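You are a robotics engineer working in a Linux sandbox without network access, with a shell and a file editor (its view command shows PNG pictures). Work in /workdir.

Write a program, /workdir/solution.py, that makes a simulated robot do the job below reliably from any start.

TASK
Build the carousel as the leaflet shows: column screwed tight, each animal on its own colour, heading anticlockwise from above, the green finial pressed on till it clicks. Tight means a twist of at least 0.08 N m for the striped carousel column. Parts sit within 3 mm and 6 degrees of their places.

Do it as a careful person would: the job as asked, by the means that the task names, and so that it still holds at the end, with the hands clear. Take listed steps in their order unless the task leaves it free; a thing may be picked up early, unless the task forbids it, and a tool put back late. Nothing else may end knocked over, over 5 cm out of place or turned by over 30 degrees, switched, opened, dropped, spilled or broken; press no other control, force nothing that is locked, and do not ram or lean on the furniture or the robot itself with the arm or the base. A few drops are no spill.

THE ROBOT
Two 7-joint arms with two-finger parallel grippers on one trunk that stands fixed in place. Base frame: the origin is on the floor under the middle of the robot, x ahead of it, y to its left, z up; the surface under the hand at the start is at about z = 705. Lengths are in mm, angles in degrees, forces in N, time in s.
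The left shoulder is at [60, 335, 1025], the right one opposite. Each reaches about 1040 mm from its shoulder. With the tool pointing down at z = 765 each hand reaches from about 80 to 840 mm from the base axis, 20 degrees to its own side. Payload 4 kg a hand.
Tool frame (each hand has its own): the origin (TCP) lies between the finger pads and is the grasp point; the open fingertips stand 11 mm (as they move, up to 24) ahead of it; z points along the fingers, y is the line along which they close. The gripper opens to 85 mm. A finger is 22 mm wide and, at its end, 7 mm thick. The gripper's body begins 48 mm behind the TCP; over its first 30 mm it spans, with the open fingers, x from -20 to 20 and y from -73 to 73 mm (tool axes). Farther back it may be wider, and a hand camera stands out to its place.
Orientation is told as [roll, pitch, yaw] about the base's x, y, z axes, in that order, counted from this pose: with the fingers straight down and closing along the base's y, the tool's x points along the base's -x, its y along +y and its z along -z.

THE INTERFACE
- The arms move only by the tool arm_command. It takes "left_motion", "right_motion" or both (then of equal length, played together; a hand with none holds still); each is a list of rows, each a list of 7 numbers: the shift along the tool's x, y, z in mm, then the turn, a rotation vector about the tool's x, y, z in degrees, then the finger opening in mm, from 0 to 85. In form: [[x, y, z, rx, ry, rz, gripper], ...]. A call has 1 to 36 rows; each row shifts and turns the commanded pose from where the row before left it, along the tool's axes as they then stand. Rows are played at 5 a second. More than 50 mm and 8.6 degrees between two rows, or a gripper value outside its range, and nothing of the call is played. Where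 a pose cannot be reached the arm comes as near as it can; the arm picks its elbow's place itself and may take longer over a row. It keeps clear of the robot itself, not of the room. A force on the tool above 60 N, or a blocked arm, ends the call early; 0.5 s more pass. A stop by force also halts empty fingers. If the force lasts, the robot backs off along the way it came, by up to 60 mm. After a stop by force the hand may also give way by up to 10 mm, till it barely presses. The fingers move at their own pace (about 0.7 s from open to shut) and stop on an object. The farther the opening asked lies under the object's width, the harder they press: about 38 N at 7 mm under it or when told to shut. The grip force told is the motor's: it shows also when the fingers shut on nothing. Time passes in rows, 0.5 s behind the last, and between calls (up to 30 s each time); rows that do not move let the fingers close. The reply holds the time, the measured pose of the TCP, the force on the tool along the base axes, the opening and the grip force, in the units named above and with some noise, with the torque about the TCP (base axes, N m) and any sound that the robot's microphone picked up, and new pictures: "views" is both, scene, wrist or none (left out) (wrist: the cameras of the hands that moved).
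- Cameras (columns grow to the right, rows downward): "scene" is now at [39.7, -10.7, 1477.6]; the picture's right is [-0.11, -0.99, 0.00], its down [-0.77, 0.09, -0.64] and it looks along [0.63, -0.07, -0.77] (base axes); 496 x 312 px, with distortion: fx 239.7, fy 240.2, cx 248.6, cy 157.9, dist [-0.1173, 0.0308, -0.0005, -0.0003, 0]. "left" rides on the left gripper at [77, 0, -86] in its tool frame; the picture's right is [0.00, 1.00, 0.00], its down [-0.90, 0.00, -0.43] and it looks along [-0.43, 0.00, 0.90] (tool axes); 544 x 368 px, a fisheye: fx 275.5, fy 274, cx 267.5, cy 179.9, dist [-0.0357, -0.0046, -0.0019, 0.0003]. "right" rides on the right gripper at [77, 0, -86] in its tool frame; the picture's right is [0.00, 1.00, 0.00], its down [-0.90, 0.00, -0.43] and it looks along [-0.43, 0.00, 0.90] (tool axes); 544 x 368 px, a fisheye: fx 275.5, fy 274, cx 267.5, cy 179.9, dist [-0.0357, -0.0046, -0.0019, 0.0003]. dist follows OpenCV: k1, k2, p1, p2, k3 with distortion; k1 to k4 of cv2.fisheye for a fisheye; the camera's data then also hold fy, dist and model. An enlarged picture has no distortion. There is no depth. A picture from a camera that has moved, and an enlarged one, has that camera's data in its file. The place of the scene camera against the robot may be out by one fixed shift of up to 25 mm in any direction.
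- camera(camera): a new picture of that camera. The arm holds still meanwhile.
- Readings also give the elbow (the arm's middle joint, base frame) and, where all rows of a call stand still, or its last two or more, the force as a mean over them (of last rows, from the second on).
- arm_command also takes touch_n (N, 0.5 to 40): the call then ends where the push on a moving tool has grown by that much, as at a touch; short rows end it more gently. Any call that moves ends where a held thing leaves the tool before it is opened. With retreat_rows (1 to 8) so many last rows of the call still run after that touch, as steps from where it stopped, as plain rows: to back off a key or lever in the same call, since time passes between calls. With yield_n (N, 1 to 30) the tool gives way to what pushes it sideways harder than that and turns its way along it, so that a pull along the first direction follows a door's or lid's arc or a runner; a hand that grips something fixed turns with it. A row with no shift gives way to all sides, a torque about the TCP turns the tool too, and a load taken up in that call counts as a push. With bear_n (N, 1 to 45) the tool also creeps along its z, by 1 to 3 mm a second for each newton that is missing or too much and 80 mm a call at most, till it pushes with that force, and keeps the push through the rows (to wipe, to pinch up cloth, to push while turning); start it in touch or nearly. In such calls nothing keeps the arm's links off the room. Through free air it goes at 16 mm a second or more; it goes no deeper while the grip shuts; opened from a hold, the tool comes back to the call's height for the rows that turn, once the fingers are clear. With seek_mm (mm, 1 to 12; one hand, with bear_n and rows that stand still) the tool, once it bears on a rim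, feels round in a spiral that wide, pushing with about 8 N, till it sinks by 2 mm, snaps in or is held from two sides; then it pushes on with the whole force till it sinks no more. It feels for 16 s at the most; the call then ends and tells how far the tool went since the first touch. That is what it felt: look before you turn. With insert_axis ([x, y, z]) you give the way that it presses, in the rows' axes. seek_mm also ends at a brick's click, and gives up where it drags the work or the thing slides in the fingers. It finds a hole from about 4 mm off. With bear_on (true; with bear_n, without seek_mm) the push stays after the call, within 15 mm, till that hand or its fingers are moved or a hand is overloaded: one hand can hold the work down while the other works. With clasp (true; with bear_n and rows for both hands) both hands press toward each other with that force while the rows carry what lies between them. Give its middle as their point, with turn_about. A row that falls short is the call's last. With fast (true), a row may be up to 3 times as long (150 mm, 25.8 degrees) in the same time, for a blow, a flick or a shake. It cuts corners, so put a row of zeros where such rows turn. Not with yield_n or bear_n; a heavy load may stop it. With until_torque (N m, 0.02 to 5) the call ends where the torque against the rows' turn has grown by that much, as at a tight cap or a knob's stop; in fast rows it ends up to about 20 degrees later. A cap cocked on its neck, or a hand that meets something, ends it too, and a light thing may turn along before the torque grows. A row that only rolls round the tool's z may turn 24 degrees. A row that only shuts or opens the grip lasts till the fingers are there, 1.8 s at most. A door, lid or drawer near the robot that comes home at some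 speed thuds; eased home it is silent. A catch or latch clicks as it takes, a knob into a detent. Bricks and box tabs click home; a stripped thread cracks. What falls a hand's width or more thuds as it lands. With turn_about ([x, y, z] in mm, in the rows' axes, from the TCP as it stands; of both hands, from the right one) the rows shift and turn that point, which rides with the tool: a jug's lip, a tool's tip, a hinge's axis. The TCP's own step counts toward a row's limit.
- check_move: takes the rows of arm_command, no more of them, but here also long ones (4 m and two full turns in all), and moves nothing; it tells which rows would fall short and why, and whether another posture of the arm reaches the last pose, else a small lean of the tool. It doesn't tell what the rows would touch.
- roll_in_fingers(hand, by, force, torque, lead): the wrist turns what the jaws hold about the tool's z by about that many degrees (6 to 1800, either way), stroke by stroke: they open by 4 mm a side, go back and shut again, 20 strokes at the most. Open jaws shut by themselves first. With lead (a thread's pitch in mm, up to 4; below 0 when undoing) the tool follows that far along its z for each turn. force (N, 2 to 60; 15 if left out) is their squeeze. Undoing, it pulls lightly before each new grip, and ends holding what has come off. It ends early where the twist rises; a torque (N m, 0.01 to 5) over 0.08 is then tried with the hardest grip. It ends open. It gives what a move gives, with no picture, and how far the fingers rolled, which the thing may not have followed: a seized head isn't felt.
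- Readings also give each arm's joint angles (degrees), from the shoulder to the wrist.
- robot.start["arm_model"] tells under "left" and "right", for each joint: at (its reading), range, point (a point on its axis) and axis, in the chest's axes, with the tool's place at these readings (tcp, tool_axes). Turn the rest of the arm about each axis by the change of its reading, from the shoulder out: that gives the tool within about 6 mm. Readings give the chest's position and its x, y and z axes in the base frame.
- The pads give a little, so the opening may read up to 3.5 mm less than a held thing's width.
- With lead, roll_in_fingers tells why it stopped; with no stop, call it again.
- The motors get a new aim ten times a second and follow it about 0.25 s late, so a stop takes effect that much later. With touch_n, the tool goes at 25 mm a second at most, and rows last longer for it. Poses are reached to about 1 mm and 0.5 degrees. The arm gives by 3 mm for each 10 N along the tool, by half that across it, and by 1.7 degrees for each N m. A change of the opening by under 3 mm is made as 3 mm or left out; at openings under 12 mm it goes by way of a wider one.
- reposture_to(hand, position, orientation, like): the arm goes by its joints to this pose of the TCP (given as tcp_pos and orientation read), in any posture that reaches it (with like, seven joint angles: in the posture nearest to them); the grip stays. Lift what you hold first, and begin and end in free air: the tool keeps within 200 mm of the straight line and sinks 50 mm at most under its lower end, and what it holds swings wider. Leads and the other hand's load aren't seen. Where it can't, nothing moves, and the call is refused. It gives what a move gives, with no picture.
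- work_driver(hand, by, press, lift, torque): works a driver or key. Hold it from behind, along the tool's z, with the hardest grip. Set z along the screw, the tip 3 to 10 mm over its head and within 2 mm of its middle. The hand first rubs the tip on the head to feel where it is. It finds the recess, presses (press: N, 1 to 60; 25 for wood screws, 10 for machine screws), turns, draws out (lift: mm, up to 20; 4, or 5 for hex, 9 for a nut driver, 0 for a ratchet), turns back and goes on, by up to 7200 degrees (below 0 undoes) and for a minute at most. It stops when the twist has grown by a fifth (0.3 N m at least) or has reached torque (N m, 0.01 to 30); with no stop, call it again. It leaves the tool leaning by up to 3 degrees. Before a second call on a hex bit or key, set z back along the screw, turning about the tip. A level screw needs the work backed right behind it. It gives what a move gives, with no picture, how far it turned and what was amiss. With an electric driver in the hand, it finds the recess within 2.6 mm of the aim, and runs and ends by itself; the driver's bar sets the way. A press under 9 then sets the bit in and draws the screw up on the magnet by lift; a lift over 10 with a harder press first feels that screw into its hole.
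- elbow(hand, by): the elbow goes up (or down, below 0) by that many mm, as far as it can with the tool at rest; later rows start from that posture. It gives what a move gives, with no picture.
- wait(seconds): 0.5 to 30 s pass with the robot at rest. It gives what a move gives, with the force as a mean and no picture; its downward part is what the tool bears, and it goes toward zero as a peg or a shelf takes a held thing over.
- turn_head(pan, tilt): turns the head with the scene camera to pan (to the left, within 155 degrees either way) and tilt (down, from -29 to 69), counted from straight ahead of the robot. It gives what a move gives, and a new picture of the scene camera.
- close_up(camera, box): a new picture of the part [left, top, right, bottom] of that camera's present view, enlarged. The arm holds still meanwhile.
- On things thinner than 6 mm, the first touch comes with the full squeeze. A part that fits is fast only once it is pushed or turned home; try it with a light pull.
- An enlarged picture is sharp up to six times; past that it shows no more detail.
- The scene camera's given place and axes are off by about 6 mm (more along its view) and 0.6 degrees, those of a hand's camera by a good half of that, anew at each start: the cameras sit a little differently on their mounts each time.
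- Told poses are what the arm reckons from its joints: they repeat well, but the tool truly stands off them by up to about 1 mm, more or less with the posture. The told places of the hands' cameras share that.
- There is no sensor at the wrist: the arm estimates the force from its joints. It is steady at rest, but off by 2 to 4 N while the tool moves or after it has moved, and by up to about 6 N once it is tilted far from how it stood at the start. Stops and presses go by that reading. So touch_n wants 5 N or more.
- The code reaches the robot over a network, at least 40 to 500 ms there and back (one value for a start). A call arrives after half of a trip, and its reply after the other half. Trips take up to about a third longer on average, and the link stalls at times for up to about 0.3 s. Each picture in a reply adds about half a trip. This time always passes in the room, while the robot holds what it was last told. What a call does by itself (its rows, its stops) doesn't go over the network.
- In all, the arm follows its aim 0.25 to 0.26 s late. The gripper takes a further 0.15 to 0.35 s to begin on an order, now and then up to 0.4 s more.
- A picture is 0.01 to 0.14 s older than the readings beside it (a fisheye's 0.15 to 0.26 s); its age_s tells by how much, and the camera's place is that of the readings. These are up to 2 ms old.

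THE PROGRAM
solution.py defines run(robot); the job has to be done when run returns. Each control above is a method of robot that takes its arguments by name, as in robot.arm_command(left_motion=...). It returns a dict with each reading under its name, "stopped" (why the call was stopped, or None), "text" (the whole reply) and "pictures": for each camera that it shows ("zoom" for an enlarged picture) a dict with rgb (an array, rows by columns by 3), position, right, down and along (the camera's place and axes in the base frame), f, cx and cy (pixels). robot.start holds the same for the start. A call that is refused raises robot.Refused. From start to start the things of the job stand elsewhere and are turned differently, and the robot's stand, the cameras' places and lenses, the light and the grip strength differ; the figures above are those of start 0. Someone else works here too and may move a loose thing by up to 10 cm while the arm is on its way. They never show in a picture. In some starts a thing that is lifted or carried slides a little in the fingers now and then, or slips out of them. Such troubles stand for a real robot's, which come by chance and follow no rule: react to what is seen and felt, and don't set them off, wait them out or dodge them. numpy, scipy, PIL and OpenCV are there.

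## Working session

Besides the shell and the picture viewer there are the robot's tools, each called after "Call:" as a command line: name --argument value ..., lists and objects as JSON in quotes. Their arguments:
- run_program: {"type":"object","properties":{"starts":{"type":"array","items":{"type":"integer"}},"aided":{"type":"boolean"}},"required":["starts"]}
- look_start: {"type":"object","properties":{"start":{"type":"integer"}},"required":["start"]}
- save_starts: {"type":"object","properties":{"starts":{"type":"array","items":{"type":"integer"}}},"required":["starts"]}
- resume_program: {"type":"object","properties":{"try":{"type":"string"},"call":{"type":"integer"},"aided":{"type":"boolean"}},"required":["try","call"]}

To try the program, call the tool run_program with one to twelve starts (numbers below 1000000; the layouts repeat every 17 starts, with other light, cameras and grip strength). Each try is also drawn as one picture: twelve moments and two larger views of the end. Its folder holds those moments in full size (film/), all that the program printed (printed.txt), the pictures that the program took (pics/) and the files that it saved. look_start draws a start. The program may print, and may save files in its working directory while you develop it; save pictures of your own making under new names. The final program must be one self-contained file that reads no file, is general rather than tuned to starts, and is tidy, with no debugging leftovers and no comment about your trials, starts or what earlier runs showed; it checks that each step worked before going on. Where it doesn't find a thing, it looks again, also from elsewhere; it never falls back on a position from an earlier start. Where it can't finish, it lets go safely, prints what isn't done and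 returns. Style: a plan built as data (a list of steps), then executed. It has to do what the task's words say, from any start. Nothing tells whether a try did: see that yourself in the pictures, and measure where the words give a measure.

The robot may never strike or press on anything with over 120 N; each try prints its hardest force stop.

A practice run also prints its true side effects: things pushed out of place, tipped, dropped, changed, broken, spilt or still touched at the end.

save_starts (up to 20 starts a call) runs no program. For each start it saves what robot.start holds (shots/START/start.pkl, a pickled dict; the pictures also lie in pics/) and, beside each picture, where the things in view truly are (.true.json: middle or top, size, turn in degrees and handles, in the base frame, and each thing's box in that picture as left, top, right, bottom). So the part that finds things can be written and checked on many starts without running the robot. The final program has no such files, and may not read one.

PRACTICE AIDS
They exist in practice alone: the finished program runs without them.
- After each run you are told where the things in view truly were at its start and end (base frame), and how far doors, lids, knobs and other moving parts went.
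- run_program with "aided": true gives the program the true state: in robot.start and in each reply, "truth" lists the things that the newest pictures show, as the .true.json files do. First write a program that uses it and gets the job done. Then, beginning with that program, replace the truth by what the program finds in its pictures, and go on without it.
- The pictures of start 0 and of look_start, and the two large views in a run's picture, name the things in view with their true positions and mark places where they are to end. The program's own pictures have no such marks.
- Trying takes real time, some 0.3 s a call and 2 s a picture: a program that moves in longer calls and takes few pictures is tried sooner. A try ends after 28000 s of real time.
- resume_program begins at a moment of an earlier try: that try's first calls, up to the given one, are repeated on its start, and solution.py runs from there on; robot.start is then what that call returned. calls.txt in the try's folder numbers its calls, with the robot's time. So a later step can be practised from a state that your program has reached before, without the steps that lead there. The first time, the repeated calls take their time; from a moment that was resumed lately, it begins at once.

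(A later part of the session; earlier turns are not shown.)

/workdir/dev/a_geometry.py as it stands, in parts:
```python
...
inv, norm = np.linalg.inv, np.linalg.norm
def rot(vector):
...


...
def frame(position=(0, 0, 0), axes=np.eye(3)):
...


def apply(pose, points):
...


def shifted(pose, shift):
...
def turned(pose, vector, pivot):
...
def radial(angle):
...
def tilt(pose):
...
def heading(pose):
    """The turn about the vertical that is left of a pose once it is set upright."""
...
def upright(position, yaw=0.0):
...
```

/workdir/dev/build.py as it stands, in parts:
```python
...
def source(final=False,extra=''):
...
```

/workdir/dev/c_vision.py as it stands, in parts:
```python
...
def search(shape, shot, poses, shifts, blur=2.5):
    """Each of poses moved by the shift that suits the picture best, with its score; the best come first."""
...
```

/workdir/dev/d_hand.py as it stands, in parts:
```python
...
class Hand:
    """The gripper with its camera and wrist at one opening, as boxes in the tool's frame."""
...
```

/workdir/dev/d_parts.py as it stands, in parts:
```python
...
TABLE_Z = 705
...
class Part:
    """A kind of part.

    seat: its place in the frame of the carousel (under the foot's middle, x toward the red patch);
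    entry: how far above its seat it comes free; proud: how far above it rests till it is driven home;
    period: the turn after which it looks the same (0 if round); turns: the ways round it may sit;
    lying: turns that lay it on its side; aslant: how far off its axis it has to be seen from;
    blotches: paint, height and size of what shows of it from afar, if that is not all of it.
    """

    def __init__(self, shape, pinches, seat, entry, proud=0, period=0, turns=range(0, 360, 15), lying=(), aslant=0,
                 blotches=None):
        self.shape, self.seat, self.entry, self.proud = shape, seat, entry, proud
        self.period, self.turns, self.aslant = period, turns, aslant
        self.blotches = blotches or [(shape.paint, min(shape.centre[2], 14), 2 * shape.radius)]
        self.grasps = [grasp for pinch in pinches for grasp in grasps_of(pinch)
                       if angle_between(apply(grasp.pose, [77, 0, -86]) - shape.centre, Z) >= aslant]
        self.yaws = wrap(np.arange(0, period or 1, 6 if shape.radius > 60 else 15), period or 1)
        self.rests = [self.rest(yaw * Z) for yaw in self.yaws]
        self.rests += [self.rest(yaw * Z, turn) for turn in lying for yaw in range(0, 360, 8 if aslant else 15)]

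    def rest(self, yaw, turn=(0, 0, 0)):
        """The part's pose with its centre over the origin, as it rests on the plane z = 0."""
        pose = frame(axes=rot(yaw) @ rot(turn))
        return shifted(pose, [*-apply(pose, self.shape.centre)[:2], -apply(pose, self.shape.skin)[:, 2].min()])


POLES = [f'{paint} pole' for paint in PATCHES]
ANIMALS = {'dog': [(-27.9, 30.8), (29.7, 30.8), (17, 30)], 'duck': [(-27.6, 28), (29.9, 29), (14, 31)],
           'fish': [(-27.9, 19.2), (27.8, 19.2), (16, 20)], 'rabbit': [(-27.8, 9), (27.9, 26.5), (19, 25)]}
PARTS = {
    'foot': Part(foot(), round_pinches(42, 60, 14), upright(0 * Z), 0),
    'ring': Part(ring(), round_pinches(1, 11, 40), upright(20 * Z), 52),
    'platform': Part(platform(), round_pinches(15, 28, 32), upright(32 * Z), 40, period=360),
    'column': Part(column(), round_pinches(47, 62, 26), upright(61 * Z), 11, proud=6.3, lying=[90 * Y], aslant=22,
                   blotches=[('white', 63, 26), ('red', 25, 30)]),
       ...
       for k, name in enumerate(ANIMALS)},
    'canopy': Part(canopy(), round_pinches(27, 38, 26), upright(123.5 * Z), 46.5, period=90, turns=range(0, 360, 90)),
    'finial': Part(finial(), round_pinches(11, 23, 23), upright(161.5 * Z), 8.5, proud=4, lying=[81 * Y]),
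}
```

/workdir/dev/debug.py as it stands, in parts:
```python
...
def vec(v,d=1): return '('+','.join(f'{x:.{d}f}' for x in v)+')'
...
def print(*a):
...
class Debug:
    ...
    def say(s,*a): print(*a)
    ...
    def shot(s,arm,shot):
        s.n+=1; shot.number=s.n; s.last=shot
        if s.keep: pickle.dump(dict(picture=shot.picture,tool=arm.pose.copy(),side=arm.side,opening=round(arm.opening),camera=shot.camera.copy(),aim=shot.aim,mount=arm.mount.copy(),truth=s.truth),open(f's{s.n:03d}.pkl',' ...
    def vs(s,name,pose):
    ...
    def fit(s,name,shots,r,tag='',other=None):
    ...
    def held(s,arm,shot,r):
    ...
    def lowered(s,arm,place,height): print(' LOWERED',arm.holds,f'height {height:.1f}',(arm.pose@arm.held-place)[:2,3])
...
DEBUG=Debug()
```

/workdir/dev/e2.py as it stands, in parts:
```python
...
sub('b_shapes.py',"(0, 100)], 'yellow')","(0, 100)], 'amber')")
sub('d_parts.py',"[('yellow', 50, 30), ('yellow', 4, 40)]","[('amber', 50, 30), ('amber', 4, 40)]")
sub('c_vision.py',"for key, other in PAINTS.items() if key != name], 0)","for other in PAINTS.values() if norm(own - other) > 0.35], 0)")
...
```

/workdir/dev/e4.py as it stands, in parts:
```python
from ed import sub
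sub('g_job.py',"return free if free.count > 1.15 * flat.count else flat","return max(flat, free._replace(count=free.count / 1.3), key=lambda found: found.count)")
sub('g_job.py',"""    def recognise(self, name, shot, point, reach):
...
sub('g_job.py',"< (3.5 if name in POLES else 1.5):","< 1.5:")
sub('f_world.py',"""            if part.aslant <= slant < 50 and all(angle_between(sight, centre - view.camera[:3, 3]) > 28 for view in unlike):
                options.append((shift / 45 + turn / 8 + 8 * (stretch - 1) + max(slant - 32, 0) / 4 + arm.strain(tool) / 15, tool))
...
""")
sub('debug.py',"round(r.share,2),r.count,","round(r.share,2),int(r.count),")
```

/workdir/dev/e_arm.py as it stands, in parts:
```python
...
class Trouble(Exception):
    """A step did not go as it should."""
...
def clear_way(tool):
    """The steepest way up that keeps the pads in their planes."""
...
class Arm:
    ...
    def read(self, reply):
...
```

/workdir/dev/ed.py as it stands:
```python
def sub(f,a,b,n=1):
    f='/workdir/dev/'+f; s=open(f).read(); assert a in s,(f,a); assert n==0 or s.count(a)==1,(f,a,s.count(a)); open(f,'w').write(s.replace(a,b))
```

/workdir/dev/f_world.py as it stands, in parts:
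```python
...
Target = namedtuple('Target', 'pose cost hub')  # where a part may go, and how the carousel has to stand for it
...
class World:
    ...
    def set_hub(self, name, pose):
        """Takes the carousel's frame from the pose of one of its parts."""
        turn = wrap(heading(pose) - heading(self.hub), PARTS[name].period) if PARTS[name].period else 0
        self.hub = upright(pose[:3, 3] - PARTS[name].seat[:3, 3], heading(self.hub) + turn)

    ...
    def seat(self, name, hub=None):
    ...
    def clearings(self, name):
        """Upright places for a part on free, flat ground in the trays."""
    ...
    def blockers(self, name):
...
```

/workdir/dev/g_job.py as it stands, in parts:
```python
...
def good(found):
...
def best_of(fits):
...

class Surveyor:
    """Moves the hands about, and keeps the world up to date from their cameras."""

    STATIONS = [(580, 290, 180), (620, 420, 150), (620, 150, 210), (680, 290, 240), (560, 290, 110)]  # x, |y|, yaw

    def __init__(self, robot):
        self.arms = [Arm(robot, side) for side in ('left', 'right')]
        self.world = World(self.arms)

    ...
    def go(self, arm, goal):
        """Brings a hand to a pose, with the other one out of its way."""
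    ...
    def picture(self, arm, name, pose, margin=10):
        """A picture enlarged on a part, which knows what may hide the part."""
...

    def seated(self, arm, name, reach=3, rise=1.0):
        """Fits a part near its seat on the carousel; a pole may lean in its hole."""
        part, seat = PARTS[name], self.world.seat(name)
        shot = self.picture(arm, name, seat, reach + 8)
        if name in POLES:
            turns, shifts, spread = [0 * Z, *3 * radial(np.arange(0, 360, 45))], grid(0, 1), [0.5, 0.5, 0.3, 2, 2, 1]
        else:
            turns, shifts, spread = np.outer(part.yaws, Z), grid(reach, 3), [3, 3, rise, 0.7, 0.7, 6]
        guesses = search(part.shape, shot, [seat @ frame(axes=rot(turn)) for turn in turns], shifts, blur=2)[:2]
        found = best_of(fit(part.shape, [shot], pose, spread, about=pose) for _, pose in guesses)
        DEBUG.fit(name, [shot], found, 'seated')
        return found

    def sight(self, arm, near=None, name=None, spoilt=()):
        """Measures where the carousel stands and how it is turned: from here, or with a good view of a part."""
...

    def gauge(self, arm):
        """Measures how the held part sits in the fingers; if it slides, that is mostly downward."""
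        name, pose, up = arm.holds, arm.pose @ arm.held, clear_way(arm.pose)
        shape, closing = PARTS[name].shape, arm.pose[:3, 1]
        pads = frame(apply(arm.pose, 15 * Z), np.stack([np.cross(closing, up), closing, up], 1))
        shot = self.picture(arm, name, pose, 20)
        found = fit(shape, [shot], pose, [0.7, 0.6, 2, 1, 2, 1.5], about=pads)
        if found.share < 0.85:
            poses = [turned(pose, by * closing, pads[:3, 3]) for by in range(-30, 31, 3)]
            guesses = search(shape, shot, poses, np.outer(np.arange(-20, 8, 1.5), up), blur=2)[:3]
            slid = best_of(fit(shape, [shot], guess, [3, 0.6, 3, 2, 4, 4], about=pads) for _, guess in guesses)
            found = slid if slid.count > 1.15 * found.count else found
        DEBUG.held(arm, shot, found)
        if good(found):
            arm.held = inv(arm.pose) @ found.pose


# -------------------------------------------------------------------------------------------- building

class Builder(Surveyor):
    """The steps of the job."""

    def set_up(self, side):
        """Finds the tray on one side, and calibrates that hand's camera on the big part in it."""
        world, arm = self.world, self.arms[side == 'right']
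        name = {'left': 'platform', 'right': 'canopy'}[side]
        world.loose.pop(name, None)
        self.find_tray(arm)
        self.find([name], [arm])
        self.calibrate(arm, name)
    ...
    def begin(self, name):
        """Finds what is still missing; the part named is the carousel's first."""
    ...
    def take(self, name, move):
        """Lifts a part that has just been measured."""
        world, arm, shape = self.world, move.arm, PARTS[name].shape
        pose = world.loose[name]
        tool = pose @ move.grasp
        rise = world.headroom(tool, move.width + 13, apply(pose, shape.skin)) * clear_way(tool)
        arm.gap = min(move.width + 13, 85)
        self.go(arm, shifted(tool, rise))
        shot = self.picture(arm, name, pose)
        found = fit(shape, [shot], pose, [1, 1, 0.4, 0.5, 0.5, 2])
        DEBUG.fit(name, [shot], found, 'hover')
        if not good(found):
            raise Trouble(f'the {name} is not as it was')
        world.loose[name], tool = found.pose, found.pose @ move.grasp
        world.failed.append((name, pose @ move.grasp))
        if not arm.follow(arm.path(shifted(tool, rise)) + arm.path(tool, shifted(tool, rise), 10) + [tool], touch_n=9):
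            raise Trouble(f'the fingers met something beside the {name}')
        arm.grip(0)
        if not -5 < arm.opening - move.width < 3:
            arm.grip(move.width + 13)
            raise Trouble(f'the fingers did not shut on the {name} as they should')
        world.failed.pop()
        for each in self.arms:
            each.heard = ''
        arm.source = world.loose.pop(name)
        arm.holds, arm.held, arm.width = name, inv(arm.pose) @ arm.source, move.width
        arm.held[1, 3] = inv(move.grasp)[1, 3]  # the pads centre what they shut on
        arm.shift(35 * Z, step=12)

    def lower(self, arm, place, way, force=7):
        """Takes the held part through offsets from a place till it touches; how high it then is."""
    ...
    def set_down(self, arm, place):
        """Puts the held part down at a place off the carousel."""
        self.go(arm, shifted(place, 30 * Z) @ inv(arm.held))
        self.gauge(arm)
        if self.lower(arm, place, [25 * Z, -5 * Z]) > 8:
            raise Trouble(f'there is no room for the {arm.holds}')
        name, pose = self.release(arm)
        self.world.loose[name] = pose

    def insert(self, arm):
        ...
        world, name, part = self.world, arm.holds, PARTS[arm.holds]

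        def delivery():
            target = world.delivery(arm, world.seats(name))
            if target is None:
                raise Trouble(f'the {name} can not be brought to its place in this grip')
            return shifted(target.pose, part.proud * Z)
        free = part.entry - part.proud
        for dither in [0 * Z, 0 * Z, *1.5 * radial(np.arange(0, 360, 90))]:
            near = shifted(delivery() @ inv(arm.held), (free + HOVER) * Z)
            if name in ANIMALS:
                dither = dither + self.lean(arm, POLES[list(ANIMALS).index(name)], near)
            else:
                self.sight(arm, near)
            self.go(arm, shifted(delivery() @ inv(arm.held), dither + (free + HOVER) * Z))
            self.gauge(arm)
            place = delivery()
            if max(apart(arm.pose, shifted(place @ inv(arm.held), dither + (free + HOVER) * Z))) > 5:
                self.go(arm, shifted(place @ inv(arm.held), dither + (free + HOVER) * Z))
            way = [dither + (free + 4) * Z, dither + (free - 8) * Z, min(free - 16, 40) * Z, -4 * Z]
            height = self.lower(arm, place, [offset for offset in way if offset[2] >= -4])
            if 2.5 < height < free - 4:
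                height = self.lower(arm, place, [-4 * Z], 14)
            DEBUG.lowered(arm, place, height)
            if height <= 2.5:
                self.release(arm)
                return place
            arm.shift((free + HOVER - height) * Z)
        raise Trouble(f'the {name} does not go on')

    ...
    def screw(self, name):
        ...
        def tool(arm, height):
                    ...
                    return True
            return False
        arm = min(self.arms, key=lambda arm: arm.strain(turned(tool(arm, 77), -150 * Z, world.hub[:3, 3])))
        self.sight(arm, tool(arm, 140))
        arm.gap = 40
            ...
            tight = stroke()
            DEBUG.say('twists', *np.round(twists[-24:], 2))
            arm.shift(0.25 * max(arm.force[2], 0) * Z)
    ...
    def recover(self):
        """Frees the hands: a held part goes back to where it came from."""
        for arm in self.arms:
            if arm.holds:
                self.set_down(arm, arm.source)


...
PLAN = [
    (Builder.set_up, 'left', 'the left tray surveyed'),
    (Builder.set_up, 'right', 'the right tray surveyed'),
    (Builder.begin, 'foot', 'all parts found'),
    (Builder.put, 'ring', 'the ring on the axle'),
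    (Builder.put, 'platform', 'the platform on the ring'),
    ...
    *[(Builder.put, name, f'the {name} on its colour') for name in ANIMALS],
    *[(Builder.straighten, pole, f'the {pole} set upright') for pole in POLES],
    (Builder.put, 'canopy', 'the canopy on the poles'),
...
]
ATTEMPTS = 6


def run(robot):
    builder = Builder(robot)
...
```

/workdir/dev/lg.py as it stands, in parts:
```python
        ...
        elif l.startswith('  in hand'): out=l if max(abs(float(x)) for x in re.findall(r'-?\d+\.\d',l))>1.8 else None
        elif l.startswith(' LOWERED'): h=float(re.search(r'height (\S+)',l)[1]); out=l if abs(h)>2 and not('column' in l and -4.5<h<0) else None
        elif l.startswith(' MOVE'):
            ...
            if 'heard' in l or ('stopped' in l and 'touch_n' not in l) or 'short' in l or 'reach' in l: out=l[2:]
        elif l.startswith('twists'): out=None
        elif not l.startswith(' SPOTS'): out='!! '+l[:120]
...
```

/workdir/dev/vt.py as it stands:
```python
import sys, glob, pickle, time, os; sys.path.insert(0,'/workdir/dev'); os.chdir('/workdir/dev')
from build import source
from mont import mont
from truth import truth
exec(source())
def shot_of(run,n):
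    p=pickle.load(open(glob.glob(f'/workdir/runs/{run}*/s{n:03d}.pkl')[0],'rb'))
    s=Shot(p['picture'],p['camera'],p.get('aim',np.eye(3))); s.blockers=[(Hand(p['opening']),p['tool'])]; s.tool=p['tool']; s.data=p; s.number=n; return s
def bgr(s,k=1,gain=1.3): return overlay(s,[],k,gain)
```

View /workdir/dev/m.png

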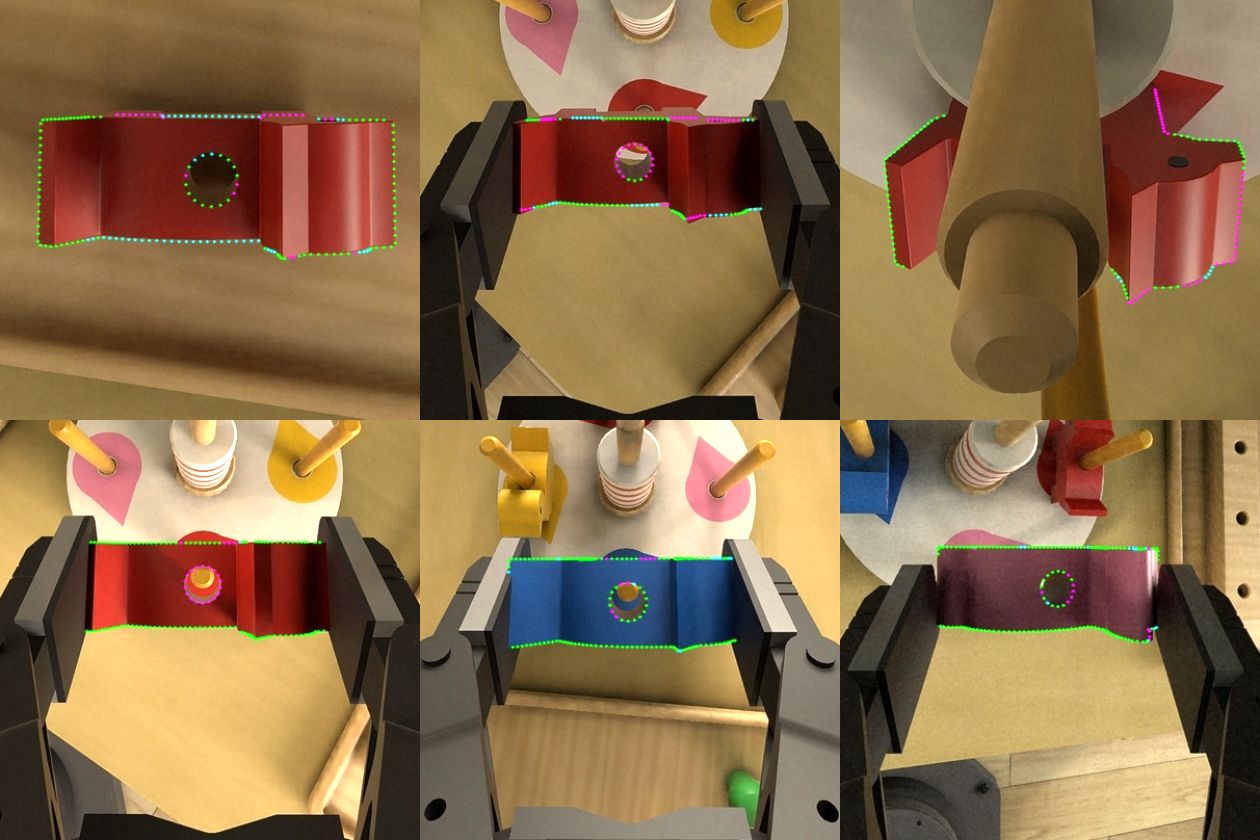

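```bash
cd /workdir/dev; cat > e5.py <<'EOF'
from ed import sub
s=open('g_job.py').read()
a=s.index('    def gauge(self, arm):'); b=s.index('# -------------------------------------------------------------------------------------------- building')
s=s[:a]+'''    def gauge(self, arm):
        """Measures how the held part sits in the fingers."""
        name, pose = arm.holds, arm.pose @ arm.held
        shot = self.picture(arm, name, pose, 20)
        if name in POLES:  # too dark between the pads to be trusted
            shot.blockers.append((Hand(0), arm.pose))
        found = fit_held(PARTS[name].shape, shot, pose, arm.pose)
        DEBUG.held(arm, shot, found)
        if good(found):
            arm.held = inv(arm.pose) @ found.pose


'''+s[b:]
s=s.replace('''class Surveyor:''','''def fit_held(shape, shot, pose, tool):
    """Fits a part in the fingers; it counts as slid down, or as swung, only if that suits much better."""
    closing, up, pivot = tool[:3, 1], clear_way(tool), apply(tool, 15 * Z)
    pads = frame(pivot, np.stack([np.cross(closing, up), closing, up], 1))
    found = fit(shape, [shot], pose, [0.3, 0.6, 1, 0.7, 0.2, 1], about=pads)
    for turns, spread, margin in (([0], [0.3, 0.6, 2, 0.7, 0.2, 1], 1.12), (range(-42, 43, 3), [3, 0.6, 3, 2, 3, 4], 1.3)):
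        poses = [turned(pose, by * closing, pivot) for by in turns]
        guesses = search(shape, shot, poses, np.outer(np.arange(-20, 8, 1.5), up), blur=2)[:3]
        slid = best_of(fit(shape, [shot], guess, spread, about=pads) for _, guess in guesses)
        found = slid if slid.count > margin * found.count and slid.share > found.share else found
    return found


class Surveyor:''')
open('g_job.py','w').write(s)
sub('g_job.py',"pose, [1, 1, 0.4, 0.5, 0.5, 2])","pose, [1, 1, 0.2, 0.05, 0.05, 2])")
sub('g_job.py',"def seated(self, arm, name, reach=3, rise=1.0)","def seated(self, arm, name, reach=3, rise=0.2)")
sub('g_job.py',"[3, 3, rise, 0.7, 0.7, 6]","[3, 3, rise, rise / 3, rise / 3, 6]")
sub('f_world.py',"self.hub = upright(pose[:3, 3] - PARTS[name].seat[:3, 3], heading(self.hub) + turn)","self.hub = upright([*pose[:2, 3], TABLE_Z], heading(self.hub) + turn)")
sub('d_parts.py',"proud=6.3","proud=3.5"); sub('d_parts.py',"proud=4,","proud=2,")
sub('d_parts.py',"46.5, period=90,","46.5, home=6, period=90,")
sub('d_parts.py',"""seat, entry, proud=0, period=0, turns=range(0, 360, 15), lying=(), aslant=0,
                 blotches=None):
        self.shape, self.seat, self.entry, self.proud = shape, seat, entry, proud
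""","""seat, entry, proud=0, home=20, period=0, turns=range(0, 360, 15), lying=(),
                 aslant=0, blotches=None):
        self.shape, self.seat, self.entry, self.proud = shape, seat, entry, proud
        self.home = min(home, 0.45 * (entry - proud))
""")
sub('d_parts.py',"    period: the turn","    home: a stop lower than this over its resting place shows that it went on;\n    period: the turn")
sub('g_job.py',"for dither in [0 * Z, 0 * Z, *1.5 * radial(np.arange(0, 360, 90))]:","for dither in DITHERS:")
sub('g_job.py',"class Builder(Surveyor):\n    \"\"\"The steps of the job.\"\"\"\n","""DITHERS = [0 * Z, *1.2 * radial(np.array([0, 180, 90, 270])), 0 * Z, *2.3 * radial(np.arange(30, 360, 60))]


class Builder(Surveyor):
    \"\"\"The steps of the job.\"\"\"
""")
sub('g_job.py',"""            way = [dither + (free + 4) * Z, dither + (free - 8) * Z, min(free - 16, 40) * Z, -4 * Z]
            height = self.lower(arm, place, [offset for offset in way if offset[2] >= -4])
            if 2.5 < height < free - 4:
                height = self.lower(arm, place, [-4 * Z], 14)
            DEBUG.lowered(arm, place, height)
            if height <= 2.5:""","""            way = [dither + (free + 4) * Z, dither + (free - 6) * Z, min(free - 14, 40) * Z, -8 * Z]
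            height = self.lower(arm, place, way)
            if 2.5 < height < free - 8:
                height = self.lower(arm, place, [-4 * Z], 14)
            DEBUG.lowered(arm, place, height)
            if height < part.home:""")
sub('g_job.py',"    *[(Builder.straighten,","    *[(Builder.put, name, f'the {name} still heading right') for name in ANIMALS],\n    *[(Builder.straighten,")
sub('g_job.py',"ATTEMPTS = 6","ATTEMPTS = 8")
sub('debug.py',"truth=s.truth),open(f's{","truth=s.truth,holds=arm.holds,held=arm.held,world={k:getattr(s.builder.world,k) for k in ('loose','built','hub','trays')}),open(f's{")
EOF
python3 e5.py; cat > t15.py <<'EOF'
exec(open('/workdir/dev/vt.py').read())
import re
for run in ('017_start0','017_start9'):
    txt=open(f'/workdir/runs/{run}/log.txt').read()
    for m in re.finditer(r' FIT (.*?) held \[(\d+)\] \((.*?)\) y(\S+) t\((.*?)\) (\S+) (\d+)  T d\((.*?)\) y(\S+) t(\d+)\n  in hand change \((.*?)\) \((.*?)\)',txt):
        name=m[1]; s=shot_of(run,int(m[2])); sh=PARTS[name].shape
        f0=frame(eval(m[3]),rot([*eval(m[5]),0])@rot(float(m[4])*Z)); true=apply(f0,sh.centre)-eval(m[8])
        p=frame(f0[:3,3]-eval(m[11]),rot(eval(m[12])).T@f0[:3,:3])
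        if name in POLES: s.blockers.append((Hand(0),s.tool))
        out=[]
        for dz in (0,5,11):
            t=time.time(); f=fit_held(sh,s,shifted(p,dz*Z),s.tool)
            out.append(f'{vec(apply(f.pose,sh.centre)-true)} t{tilt(f.pose):.1f} {f.share:.2f}')
        print(f'{name[:6]:6s}',m[2],f'old ({m[8]}) t{m[10]} |',' | '.join(out))
print(time.time()-t)
EOF
python3 t15.py
```

```text
ring   49 old (-0.4,0.1,0.4) t0 | (-0.4,0.2,0.4) t0.3 0.99 | (-0.2,0.0,0.8) t0.3 0.99 | (-0.5,0.2,0.4) t0.3 0.99
platfo 55 old (-0.3,0.3,0.0) t0 | (-0.3,0.3,0.0) t0.0 0.90 | (-0.3,0.3,0.1) t0.1 0.90 | (-0.3,0.3,0.2) t0.1 0.90
column 61 old (-1.9,0.6,-1.9) t0 | (-1.1,0.1,-0.5) t0.4 0.73 | (-0.6,-0.3,0.6) t0.3 0.69 | (-1.1,0.1,-0.5) t0.4 0.74
red po 74 old (-1.0,0.3,0.2) t1 | (-0.9,0.3,-0.9) t0.3 0.97 | (-0.4,0.3,1.9) t0.5 0.98 | (-1.2,0.3,-3.2) t0.2 0.99
yellow 80 old (-1.1,-0.4,-4.8) t0 | (-0.8,-0.2,-1.3) t0.4 0.74 | (-1.0,-0.3,4.2) t0.4 0.68 | (-1.0,-0.4,10.3) t0.5 0.73
blue p 86 old (-1.7,0.1,-3.9) t1 | (-1.3,0.1,-0.5) t0.2 0.95 | (-0.7,0.0,2.3) t0.5 0.94 | (-1.2,0.1,-0.1) t0.3 0.94
pink p 92 old (-0.9,0.4,0.3) t1 | (-1.0,0.4,-1.0) t0.6 0.99 | (-1.1,0.3,-1.9) t0.5 0.99 | (-1.1,0.3,-1.9) t0.5 0.99
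dog    102 old (-0.6,-0.2,-2.9) t3 | (-0.7,-0.2,-2.6) t0.4 0.62 | (-0.4,0.2,-0.1) t0.1 0.62 | (-0.7,-0.3,-3.5) t0.4 0.61
dog    115 old (-0.5,-0.4,1.2) t0 | (-0.7,-0.6,0.8) t0.5 0.84 | (-0.4,-0.4,1.3) t0.5 0.83 | (-0.7,-0.5,0.9) t0.5 0.84
duck   125 old (-0.5,-1.0,0.7) t0 | (-0.6,-0.7,0.6) t0.1 0.84 | (-0.5,-0.9,0.7) t0.1 0.84 | (-0.6,-0.7,0.6) t0.1 0.84
ring   37 old (0.3,0.1,0.0) t0 | (0.4,0.1,0.1) t0.4 0.95 | (0.5,-0.1,0.4) t0.3 0.95 | (0.4,0.1,0.1) t0.4 0.95
platfo 45 old (0.8,0.2,0.4) t0 | (0.8,0.2,0.4) t0.2 0.91 | (0.8,0.2,0.4) t0.2 0.91 | (0.8,0.2,0.5) t0.2 0.91
column 51 old (-0.7,0.8,-1.7) t0 | (-0.1,0.4,-0.6) t0.3 0.76 | (0.5,0.1,0.7) t0.2 0.69 | (-0.1,0.4,-0.6) t0.4 0.76
red po 64 old (-0.4,0.8,-0.1) t0 | (-0.3,0.8,-0.6) t0.2 0.97 | (0.3,0.6,2.1) t0.1 0.97 | (-0.5,0.9,-1.6) t0.3 0.99
yellow 71 old (-0.8,0.6,-4.9) t0 | (-0.8,0.6,-2.0) t0.4 0.75 | (-1.0,0.4,4.0) t0.3 0.76 | (-1.1,0.5,10.1) t0.1 0.80
blue p 77 old (-0.8,0.2,-4.3) t0 | (-0.7,0.5,-1.3) t0.2 1.00 | (-0.8,0.0,-3.2) t0.3 1.00 | (-0.8,0.0,-3.2) t0.3 1.00
pink p 83 old (-0.3,0.3,0.0) t0 | (-0.4,0.3,-1.7) t0.3 0.99 | (-0.4,0.3,-1.7) t0.3 0.99 | (-0.5,0.3,9.6) t0.3 0.92
dog    93 old (0.5,0.2,0.4) t0 | (0.6,0.3,0.5) t0.4 0.84 | (0.7,0.6,3.5) t0.4 0.81 | (0.7,1.0,7.4) t0.4 0.75
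duck   100 old (-0.3,-0.3,1.0) t1 | (-0.1,-0.6,1.1) t0.3 0.87 | (-0.0,-0.7,1.2) t0.3 0.87 | (-0.1,-0.5,1.1) t0.3 0.87
fish   110 old (0.7,-1.4,0.7) t1 | (0.8,-1.2,0.6) t0.3 0.90 | (0.8,-1.4,2.1) t0.3 0.89 | (0.7,-1.3,0.7) t0.3 0.90
rabbit 117 old (-1.2,0.6,0.2) t0 | (-1.3,0.4,-0.1) t0.3 0.93 | (-1.0,0.9,2.2) t0.5 0.90 | (-1.9,-2.6,-4.3) t0.4 0.84
canopy 136 old (-0.1,0.7,0.4) t0 | (-0.1,0.7,0.4) t0.4 0.83 | (-0.0,0.7,0.5) t0.3 0.83 | (-0.0,0.8,0.6) t0.3 0.84
finial 142 old (0.3,0.6,0.2) t1 | (0.0,0.4,-0.1) t0.3 0.86 | (0.4,0.7,0.5) t0.3 0.85 | (0.1,0.5,-0.1) t0.3 0.86
finial 144 old (-0.1,0.7,0.4) t3 | (-0.3,0.5,0.2) t0.2 0.79 | (0.1,0.8,0.8) t0.2 0.77 | (-0.3,0.6,0.3) t0.2 0.79
finial 146 old (-0.0,0.1,1.0) t3 | (-0.0,0.1,1.2) t0.1 0.81 | (0.4,0.4,2.0) t0.1 0.80 | (-0.0,0.2,1.3) t0.1 0.81
finial 148 old (-0.5,0.0,0.5) t2 | (-0.4,0.0,0.6) t0.1 0.82 | (0.0,0.3,1.6) t0.1 0.85 | (-0.4,0.0,0.7) t0.1 0.85
finial 150 old (-0.3,0.3,0.4) t1 | (-0.3,0.3,0.3) t0.3 0.88 | (0.2,0.6,1.4) t0.3 0.87 | (-0.3,0.3,0.4) t0.3 0.86
0.09560561180114746
```

```bash
cd /workdir/dev; cat > e6.py <<'EOF'
from ed import sub
sub('g_job.py',"""                self.sight(arm, near)
            self.go(arm, shifted(delivery()""","""                self.sight(arm, near)
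            self.gauge(arm)
            self.go(arm, shifted(delivery()""")
sub('g_job.py',"""        if self.lower(arm, place, [25 * Z, -5 * Z]) > 8:
            raise Trouble(f'there is no room for the {arm.holds}')
        name, pose""","""        self.lower(arm, place, [25 * Z, -8 * Z])
        name, pose""")
sub('g_job.py','''        """Frees the hands: a held part goes back to where it came from."""
        for arm in self.arms:
            if arm.holds:
                self.set_down(arm, arm.source)
''','''        """Frees the hands: a held part goes to a clear place in a tray, or back to where it came from."""
        world = self.world
        for arm in self.arms:
            if arm.holds:
                back = Target(arm.source, 0, None)
                places = [back] * (arm.source[2, 3] < TABLE_Z + 20) + world.clearings(arm.holds)
                self.set_down(arm, (places and world.delivery(arm, places) or back).pose)
''')
s=open('g_job.py').read()
a=s.index('def run(robot):')
s=s[:a]+'''def attempt(builder, robot, skill, subject, title):
    """Carries out one step, starting over after trouble; false if it can not be done."""
    for _ in range(ATTEMPTS):
        try:
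            builder.recover()
            skill(builder, subject)
            return True
        except (Trouble, robot.Refused) as trouble:
            print(f'Trouble with {title}: {trouble}')
    return False


def run(robot):
    builder = Builder(robot)
    DEBUG.begin(builder, robot)
    for index, step in enumerate(PLAN):
        if DEBUG.step(index, step[2]): return
        if not attempt(builder, robot, *step):
            print('Not done: ' + '; '.join(title for _, _, title in PLAN[index:-1]))
            attempt(builder, robot, *PLAN[-1])
            return
    print('The carousel is built.')
'''
open('g_job.py','w').write(s)
sub('g_job.py',"DEBUG.say('twists', *np.round(twists[-24:], 2))","DEBUG.say(' twists', *np.round(twists[-24:], 2))")
sub('lg.py',"l.startswith('twists')","l.startswith(' twists')")
sub('lg.py',"abs(h)>2 and not('column' in l and -4.5<h<0)","abs(h)>2.5")
EOF
python3 e6.py; python3 build.py
```

```text
1653 lines
```

Call:
run_program --starts '[4,8,11,14]' --aided true

```text
start 4: the program ran to its end; ended at 116 s after 46 calls; force stops 0; side effects: none; picture: runs/019_start4/film.png
truly, at the start (base frame, mm): carousel foot middle [731.0, -154.0, 741.0], turned -91.0 degrees; wooden spacer ring middle [806.0, 37.0, 717.0], turned -95.0 degrees; carousel platform middle [770.0, 191.0, 725.0], turned -75.0 degrees; carousel pole middle [662.0, -337.0, 761.0], turned -88.0 degrees; carousel pole middle [712.0, -336.0, 761.0], turned -88.0 degrees; carousel pole middle [762.0, -334.0, 761.0], turned -88.0 degrees; carousel pole middle [812.0, -333.0, 761.0], turned -88.0 degrees; carousel dog middle [656.0, 236.0, 732.0], turned -87.0 degrees; carousel duck middle [651.0, -426.0, 731.0], turned 87.0 degrees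; carousel fish middle [648.0, 123.0, 729.0], turned -107.0 degrees; carousel rabbit middle [656.0, -528.0, 733.0], turned -78.0 degrees; carousel canopy middle [771.0, -484.0, 730.0], turned -78.0 degrees; striped carousel column middle [726.0, 45.0, 765.0], turned -95.0 degrees; carousel finial middle [651.0, 44.0, 724.0], turned -95.0 degrees; wooden play tray middle [740.0, -440.0, 718.0], turned -88.0 degrees; wooden play tray middle [736.0, 144.0, 712.0], turned -95.0 degrees
truly, at the end (base frame, mm): carousel foot middle [731.0, -154.0, 741.0], turned -91.0 degrees; wooden spacer ring middle [806.0, 37.0, 717.0], turned -95.0 degrees; carousel platform middle [770.0, 191.0, 725.0], turned -75.0 degrees; carousel pole middle [662.0, -337.0, 761.0], turned -88.0 degrees; carousel pole middle [712.0, -336.0, 761.0], turned -88.0 degrees; carousel pole middle [762.0, -334.0, 761.0], turned -88.0 degrees; carousel pole middle [812.0, -333.0, 761.0], turned -88.0 degrees; carousel dog middle [656.0, 236.0, 732.0], turned -87.0 degrees; carousel duck middle [651.0, -426.0, 731.0], turned 87.0 degrees; carousel fish middle [648.0, 123.0, 729.0], turned -107.0 degrees; carousel rabbit middle [656.0, -528.0, 733.0], turned -78.0 degrees; carousel canopy middle [771.0, -484.0, 730.0], turned -78.0 degrees; striped carousel column middle [726.0, 45.0, 765.0], turned -95.0 degrees; carousel finial middle [651.0, 44.0, 724.0], turned -95.0 degrees
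truly, parts that move: top grey drawer slides from 0 (shut) to 296 (open) mm: 0 at the start, 0 to 0 on the way, 0 at the end
Trouble with the ring on the axle: no grasp takes the ring to its place
Trouble with the ring on the axle: no grasp takes the ring to its place
Trouble with the ring on the axle: no grasp takes the ring to its place
Trouble with the ring on the axle: no grasp takes the ring to its place
Trouble with the ring on the axle: no grasp takes the ring to its place
Trouble with the ring on the axle: no grasp takes the ring to its place
Trouble with the ring on the axle: no grasp takes the ring to its place
Trouble with the ring on the axle: no grasp takes the ring to its place
Not done: the ring on the axle; the platform on the ring; the column on the stud; the column screwed tight; the red pole in its hole; the yellow pole in its hole; the blue pole in its hole; the pink pole in its hole; the dog on its colour; the duck on its colour; the fish on its colour; the rabbit on its colour; the dog still heading right; the duck still heading right; the fish still heading right; the rabbit still heading right; the red pole set upright; the yellow pole set upright; the blue pole set upright; the pink pole set upright; the canopy on the poles; the finial on the spindle; the finial pressed home

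start 8: the program ran to its end; ended at 857 s after 497 calls; force stops 0; side effects: none; picture: runs/019_start8/film.png
truly, at the start (base frame, mm): carousel foot middle [610.0, 27.0, 741.0], turned 51.0 degrees; wooden spacer ring middle [693.0, 236.0, 717.0], turned -94.0 degrees; carousel platform middle [654.0, 389.0, 725.0], turned -74.0 degrees; carousel pole middle [560.0, -145.0, 761.0], turned -90.0 degrees; carousel pole middle [610.0, -145.0, 761.0], turned -90.0 degrees; carousel pole middle [660.0, -145.0, 761.0], turned -90.0 degrees; carousel pole middle [710.0, -145.0, 761.0], turned -90.0 degrees; carousel dog middle [539.0, 432.0, 732.0], turned -86.0 degrees; carousel duck middle [535.0, -355.0, 731.0], turned 41.0 degrees; carousel fish middle [533.0, 318.0, 729.0], turned -106.0 degrees; carousel rabbit middle [547.0, -445.0, 715.0], turned 148.0 degrees; carousel canopy middle [685.0, -294.0, 730.0], turned -103.0 degrees; striped carousel column middle [613.0, 242.0, 765.0], turned -94.0 degrees; carousel finial middle [538.0, 239.0, 724.0], turned -94.0 degrees; wooden play tray middle [620.0, 341.0, 712.0], turned -94.0 degrees; wooden play tray middle [635.0, -250.0, 718.0], turned -90.0 degrees
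truly, at the end (base frame, mm): carousel foot middle [606.0, 31.0, 741.0], turned 50.0 degrees; wooden spacer ring middle [606.0, 30.0, 731.0], turned -178.0 degrees; carousel platform middle [606.0, 31.0, 751.0], turned -168.0 degrees; carousel pole middle [576.0, -13.0, 790.0], turned -129.0 degrees; carousel pole middle [650.0, 2.0, 790.0], turned -136.0 degrees; carousel pole middle [635.0, 75.0, 790.0], turned -88.0 degrees; carousel pole middle [562.0, 60.0, 790.0], turned -132.0 degrees; carousel dog middle [577.0, -14.0, 772.0], turned -34.0 degrees; carousel duck middle [650.0, 3.0, 771.0], turned 57.0 degrees; carousel fish middle [634.0, 75.0, 769.0], turned 147.0 degrees; carousel rabbit middle [561.0, 60.0, 773.0], turned -122.0 degrees; carousel canopy middle [605.0, 31.0, 847.0], turned -78.0 degrees; striped carousel column middle [606.0, 31.0, 820.0], turned -110.0 degrees; carousel finial middle [606.0, 31.0, 880.0], turned -52.0 degrees; wooden play tray middle [620.0, 341.0, 712.0], turned -94.0 degrees
truly, parts that move: top grey drawer slides from 0 (shut) to 296 (open) mm: 0 at the start, 0 to 0 on the way, 0 at the end; left birch drawer slides from 0 (shut) to 304 (open) mm: 0 at the start, 0 to 0 on the way, 0 at the end; middle birch drawer slides from 0 (shut) to 304 (open) mm: 0 at the start, 0 to 0 on the way, 0 at the end
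The carousel is built.

start 11: the program ran to its end; ended at 992 s after 535 calls; force stops 0; side effects: none; picture: runs/019_start11/film.png
truly, at the start (base frame, mm): carousel foot middle [697.0, -19.0, 741.0], turned -116.0 degrees; wooden spacer ring middle [753.0, 158.0, 717.0], turned -93.0 degrees; carousel platform middle [711.0, 311.0, 725.0], turned -73.0 degrees; carousel pole middle [614.0, -172.0, 761.0], turned -93.0 degrees; carousel pole middle [664.0, -174.0, 761.0], turned -93.0 degrees; carousel pole middle [714.0, -176.0, 761.0], turned -93.0 degrees; carousel pole middle [764.0, -179.0, 761.0], turned -93.0 degrees; carousel dog middle [595.0, 351.0, 732.0], turned -85.0 degrees; carousel duck middle [585.0, -274.0, 731.0], turned 72.0 degrees; carousel fish middle [592.0, 237.0, 729.0], turned -105.0 degrees; carousel rabbit middle [669.0, -490.0, 727.0], turned 43.0 degrees; carousel canopy middle [709.0, -282.0, 730.0], turned 95.0 degrees; striped carousel column middle [673.0, 162.0, 765.0], turned -93.0 degrees; carousel finial middle [598.0, 158.0, 724.0], turned -93.0 degrees; wooden play tray middle [678.0, 262.0, 712.0], turned -93.0 degrees; wooden play tray middle [684.0, -280.0, 718.0], turned -93.0 degrees
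truly, at the end (base frame, mm): carousel foot middle [698.0, -18.0, 741.0], turned -116.0 degrees; wooden spacer ring middle [698.0, -18.0, 731.0], turned -97.0 degrees; carousel platform middle [698.0, -18.0, 751.0], turned -137.0 degrees; carousel pole middle [696.0, -71.0, 790.0], turned -149.0 degrees; carousel pole middle [751.0, -20.0, 790.0], turned -22.0 degrees; carousel pole middle [700.0, 35.0, 790.0], turned -138.0 degrees; carousel pole middle [645.0, -17.0, 790.0], turned -74.0 degrees; carousel dog middle [697.0, -71.0, 772.0], turned -2.0 degrees; carousel duck middle [751.0, -19.0, 771.0], turned 87.0 degrees; carousel fish middle [700.0, 35.0, 769.0], turned 178.0 degrees; carousel rabbit middle [646.0, -17.0, 773.0], turned -92.0 degrees; carousel canopy middle [698.0, -18.0, 847.0], turned 133.0 degrees; striped carousel column middle [698.0, -18.0, 820.0], turned -109.0 degrees; carousel finial middle [698.0, -18.0, 880.0], turned -118.0 degrees
truly, parts that move: left birch drawer slides from 0 (shut) to 304 (open) mm: 0 at the start, 0 to 0 on the way, 0 at the end; top grey drawer slides from 0 (shut) to 296 (open) mm: 0 at the start, 0 to 0 on the way, 0 at the end; middle birch drawer slides from 0 (shut) to 304 (open) mm: 0 at the start, 0 to 0 on the way, 0 at the end
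The carousel is built.

start 14: the program ran to its end; ended at 855 s after 516 calls; force stops 0; side effects: none; picture: runs/019_start14/film.png
truly, at the start (base frame, mm): carousel foot middle [517.0, -122.0, 741.0], turned 152.0 degrees; wooden spacer ring middle [642.0, 114.0, 717.0], turned -89.0 degrees; carousel platform middle [591.0, 264.0, 725.0], turned -69.0 degrees; carousel pole middle [501.0, -290.0, 761.0], turned -92.0 degrees; carousel pole middle [551.0, -291.0, 761.0], turned -92.0 degrees; carousel pole middle [601.0, -293.0, 761.0], turned -92.0 degrees; carousel pole middle [651.0, -294.0, 761.0], turned -92.0 degrees; carousel dog middle [473.0, 297.0, 732.0], turned -81.0 degrees; carousel duck middle [515.0, -572.0, 726.0], turned -73.0 degrees; carousel fish middle [477.0, 183.0, 729.0], turned -101.0 degrees; carousel rabbit middle [485.0, -480.0, 733.0], turned -82.0 degrees; carousel canopy middle [602.0, -443.0, 730.0], turned -82.0 degrees; striped carousel column middle [562.0, 114.0, 765.0], turned -89.0 degrees; carousel finial middle [488.0, 105.0, 724.0], turned -89.0 degrees; wooden play tray middle [573.0, -397.0, 718.0], turned -92.0 degrees; blue stacking ring middle [785.0, -320.0, 714.0], turned -90.0 degrees
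truly, at the end (base frame, mm): carousel foot middle [518.0, -123.0, 741.0], turned 151.0 degrees; wooden spacer ring middle [518.0, -123.0, 731.0], turned -76.0 degrees; carousel platform middle [519.0, -123.0, 751.0], turned -46.0 degrees; carousel pole middle [572.0, -123.0, 790.0], turned -46.0 degrees; carousel pole middle [519.0, -70.0, 790.0], turned 0.0 degrees; carousel pole middle [466.0, -122.0, 790.0], turned -75.0 degrees; carousel pole middle [518.0, -176.0, 790.0], turned -33.0 degrees; carousel dog middle [571.0, -122.0, 772.0], turned 89.0 degrees; carousel duck middle [519.0, -70.0, 771.0], turned 178.0 degrees; carousel fish middle [466.0, -123.0, 769.0], turned -91.0 degrees; carousel rabbit middle [518.0, -176.0, 773.0], turned -1.0 degrees; carousel canopy middle [519.0, -123.0, 847.0], turned -46.0 degrees; striped carousel column middle [518.0, -123.0, 820.0], turned -105.0 degrees; carousel finial middle [518.0, -123.0, 880.0], turned -118.0 degrees; wooden play tray middle [573.0, -397.0, 718.0], turned -92.0 degrees; middle birch drawer middle [581.0, -528.0, 591.0], slid to 0.0 (shut 0.0, open 304.0)
truly, parts that move: top grey drawer slides from 0 (shut) to 296 (open) mm: 0 at the start, 0 to 0 on the way, 0 at the end; middle birch drawer slides from 0 (shut) to 304 (open) mm: 0 at the start, 0 to 0 on the way, 0 at the end; left birch drawer slides from 0 (shut) to 304 (open) mm: 0 at the start, 0 to 0 on the way, 0 at the end
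Trouble with the rabbit on its colour: it slipped out of the fingers
The carousel is built.
```

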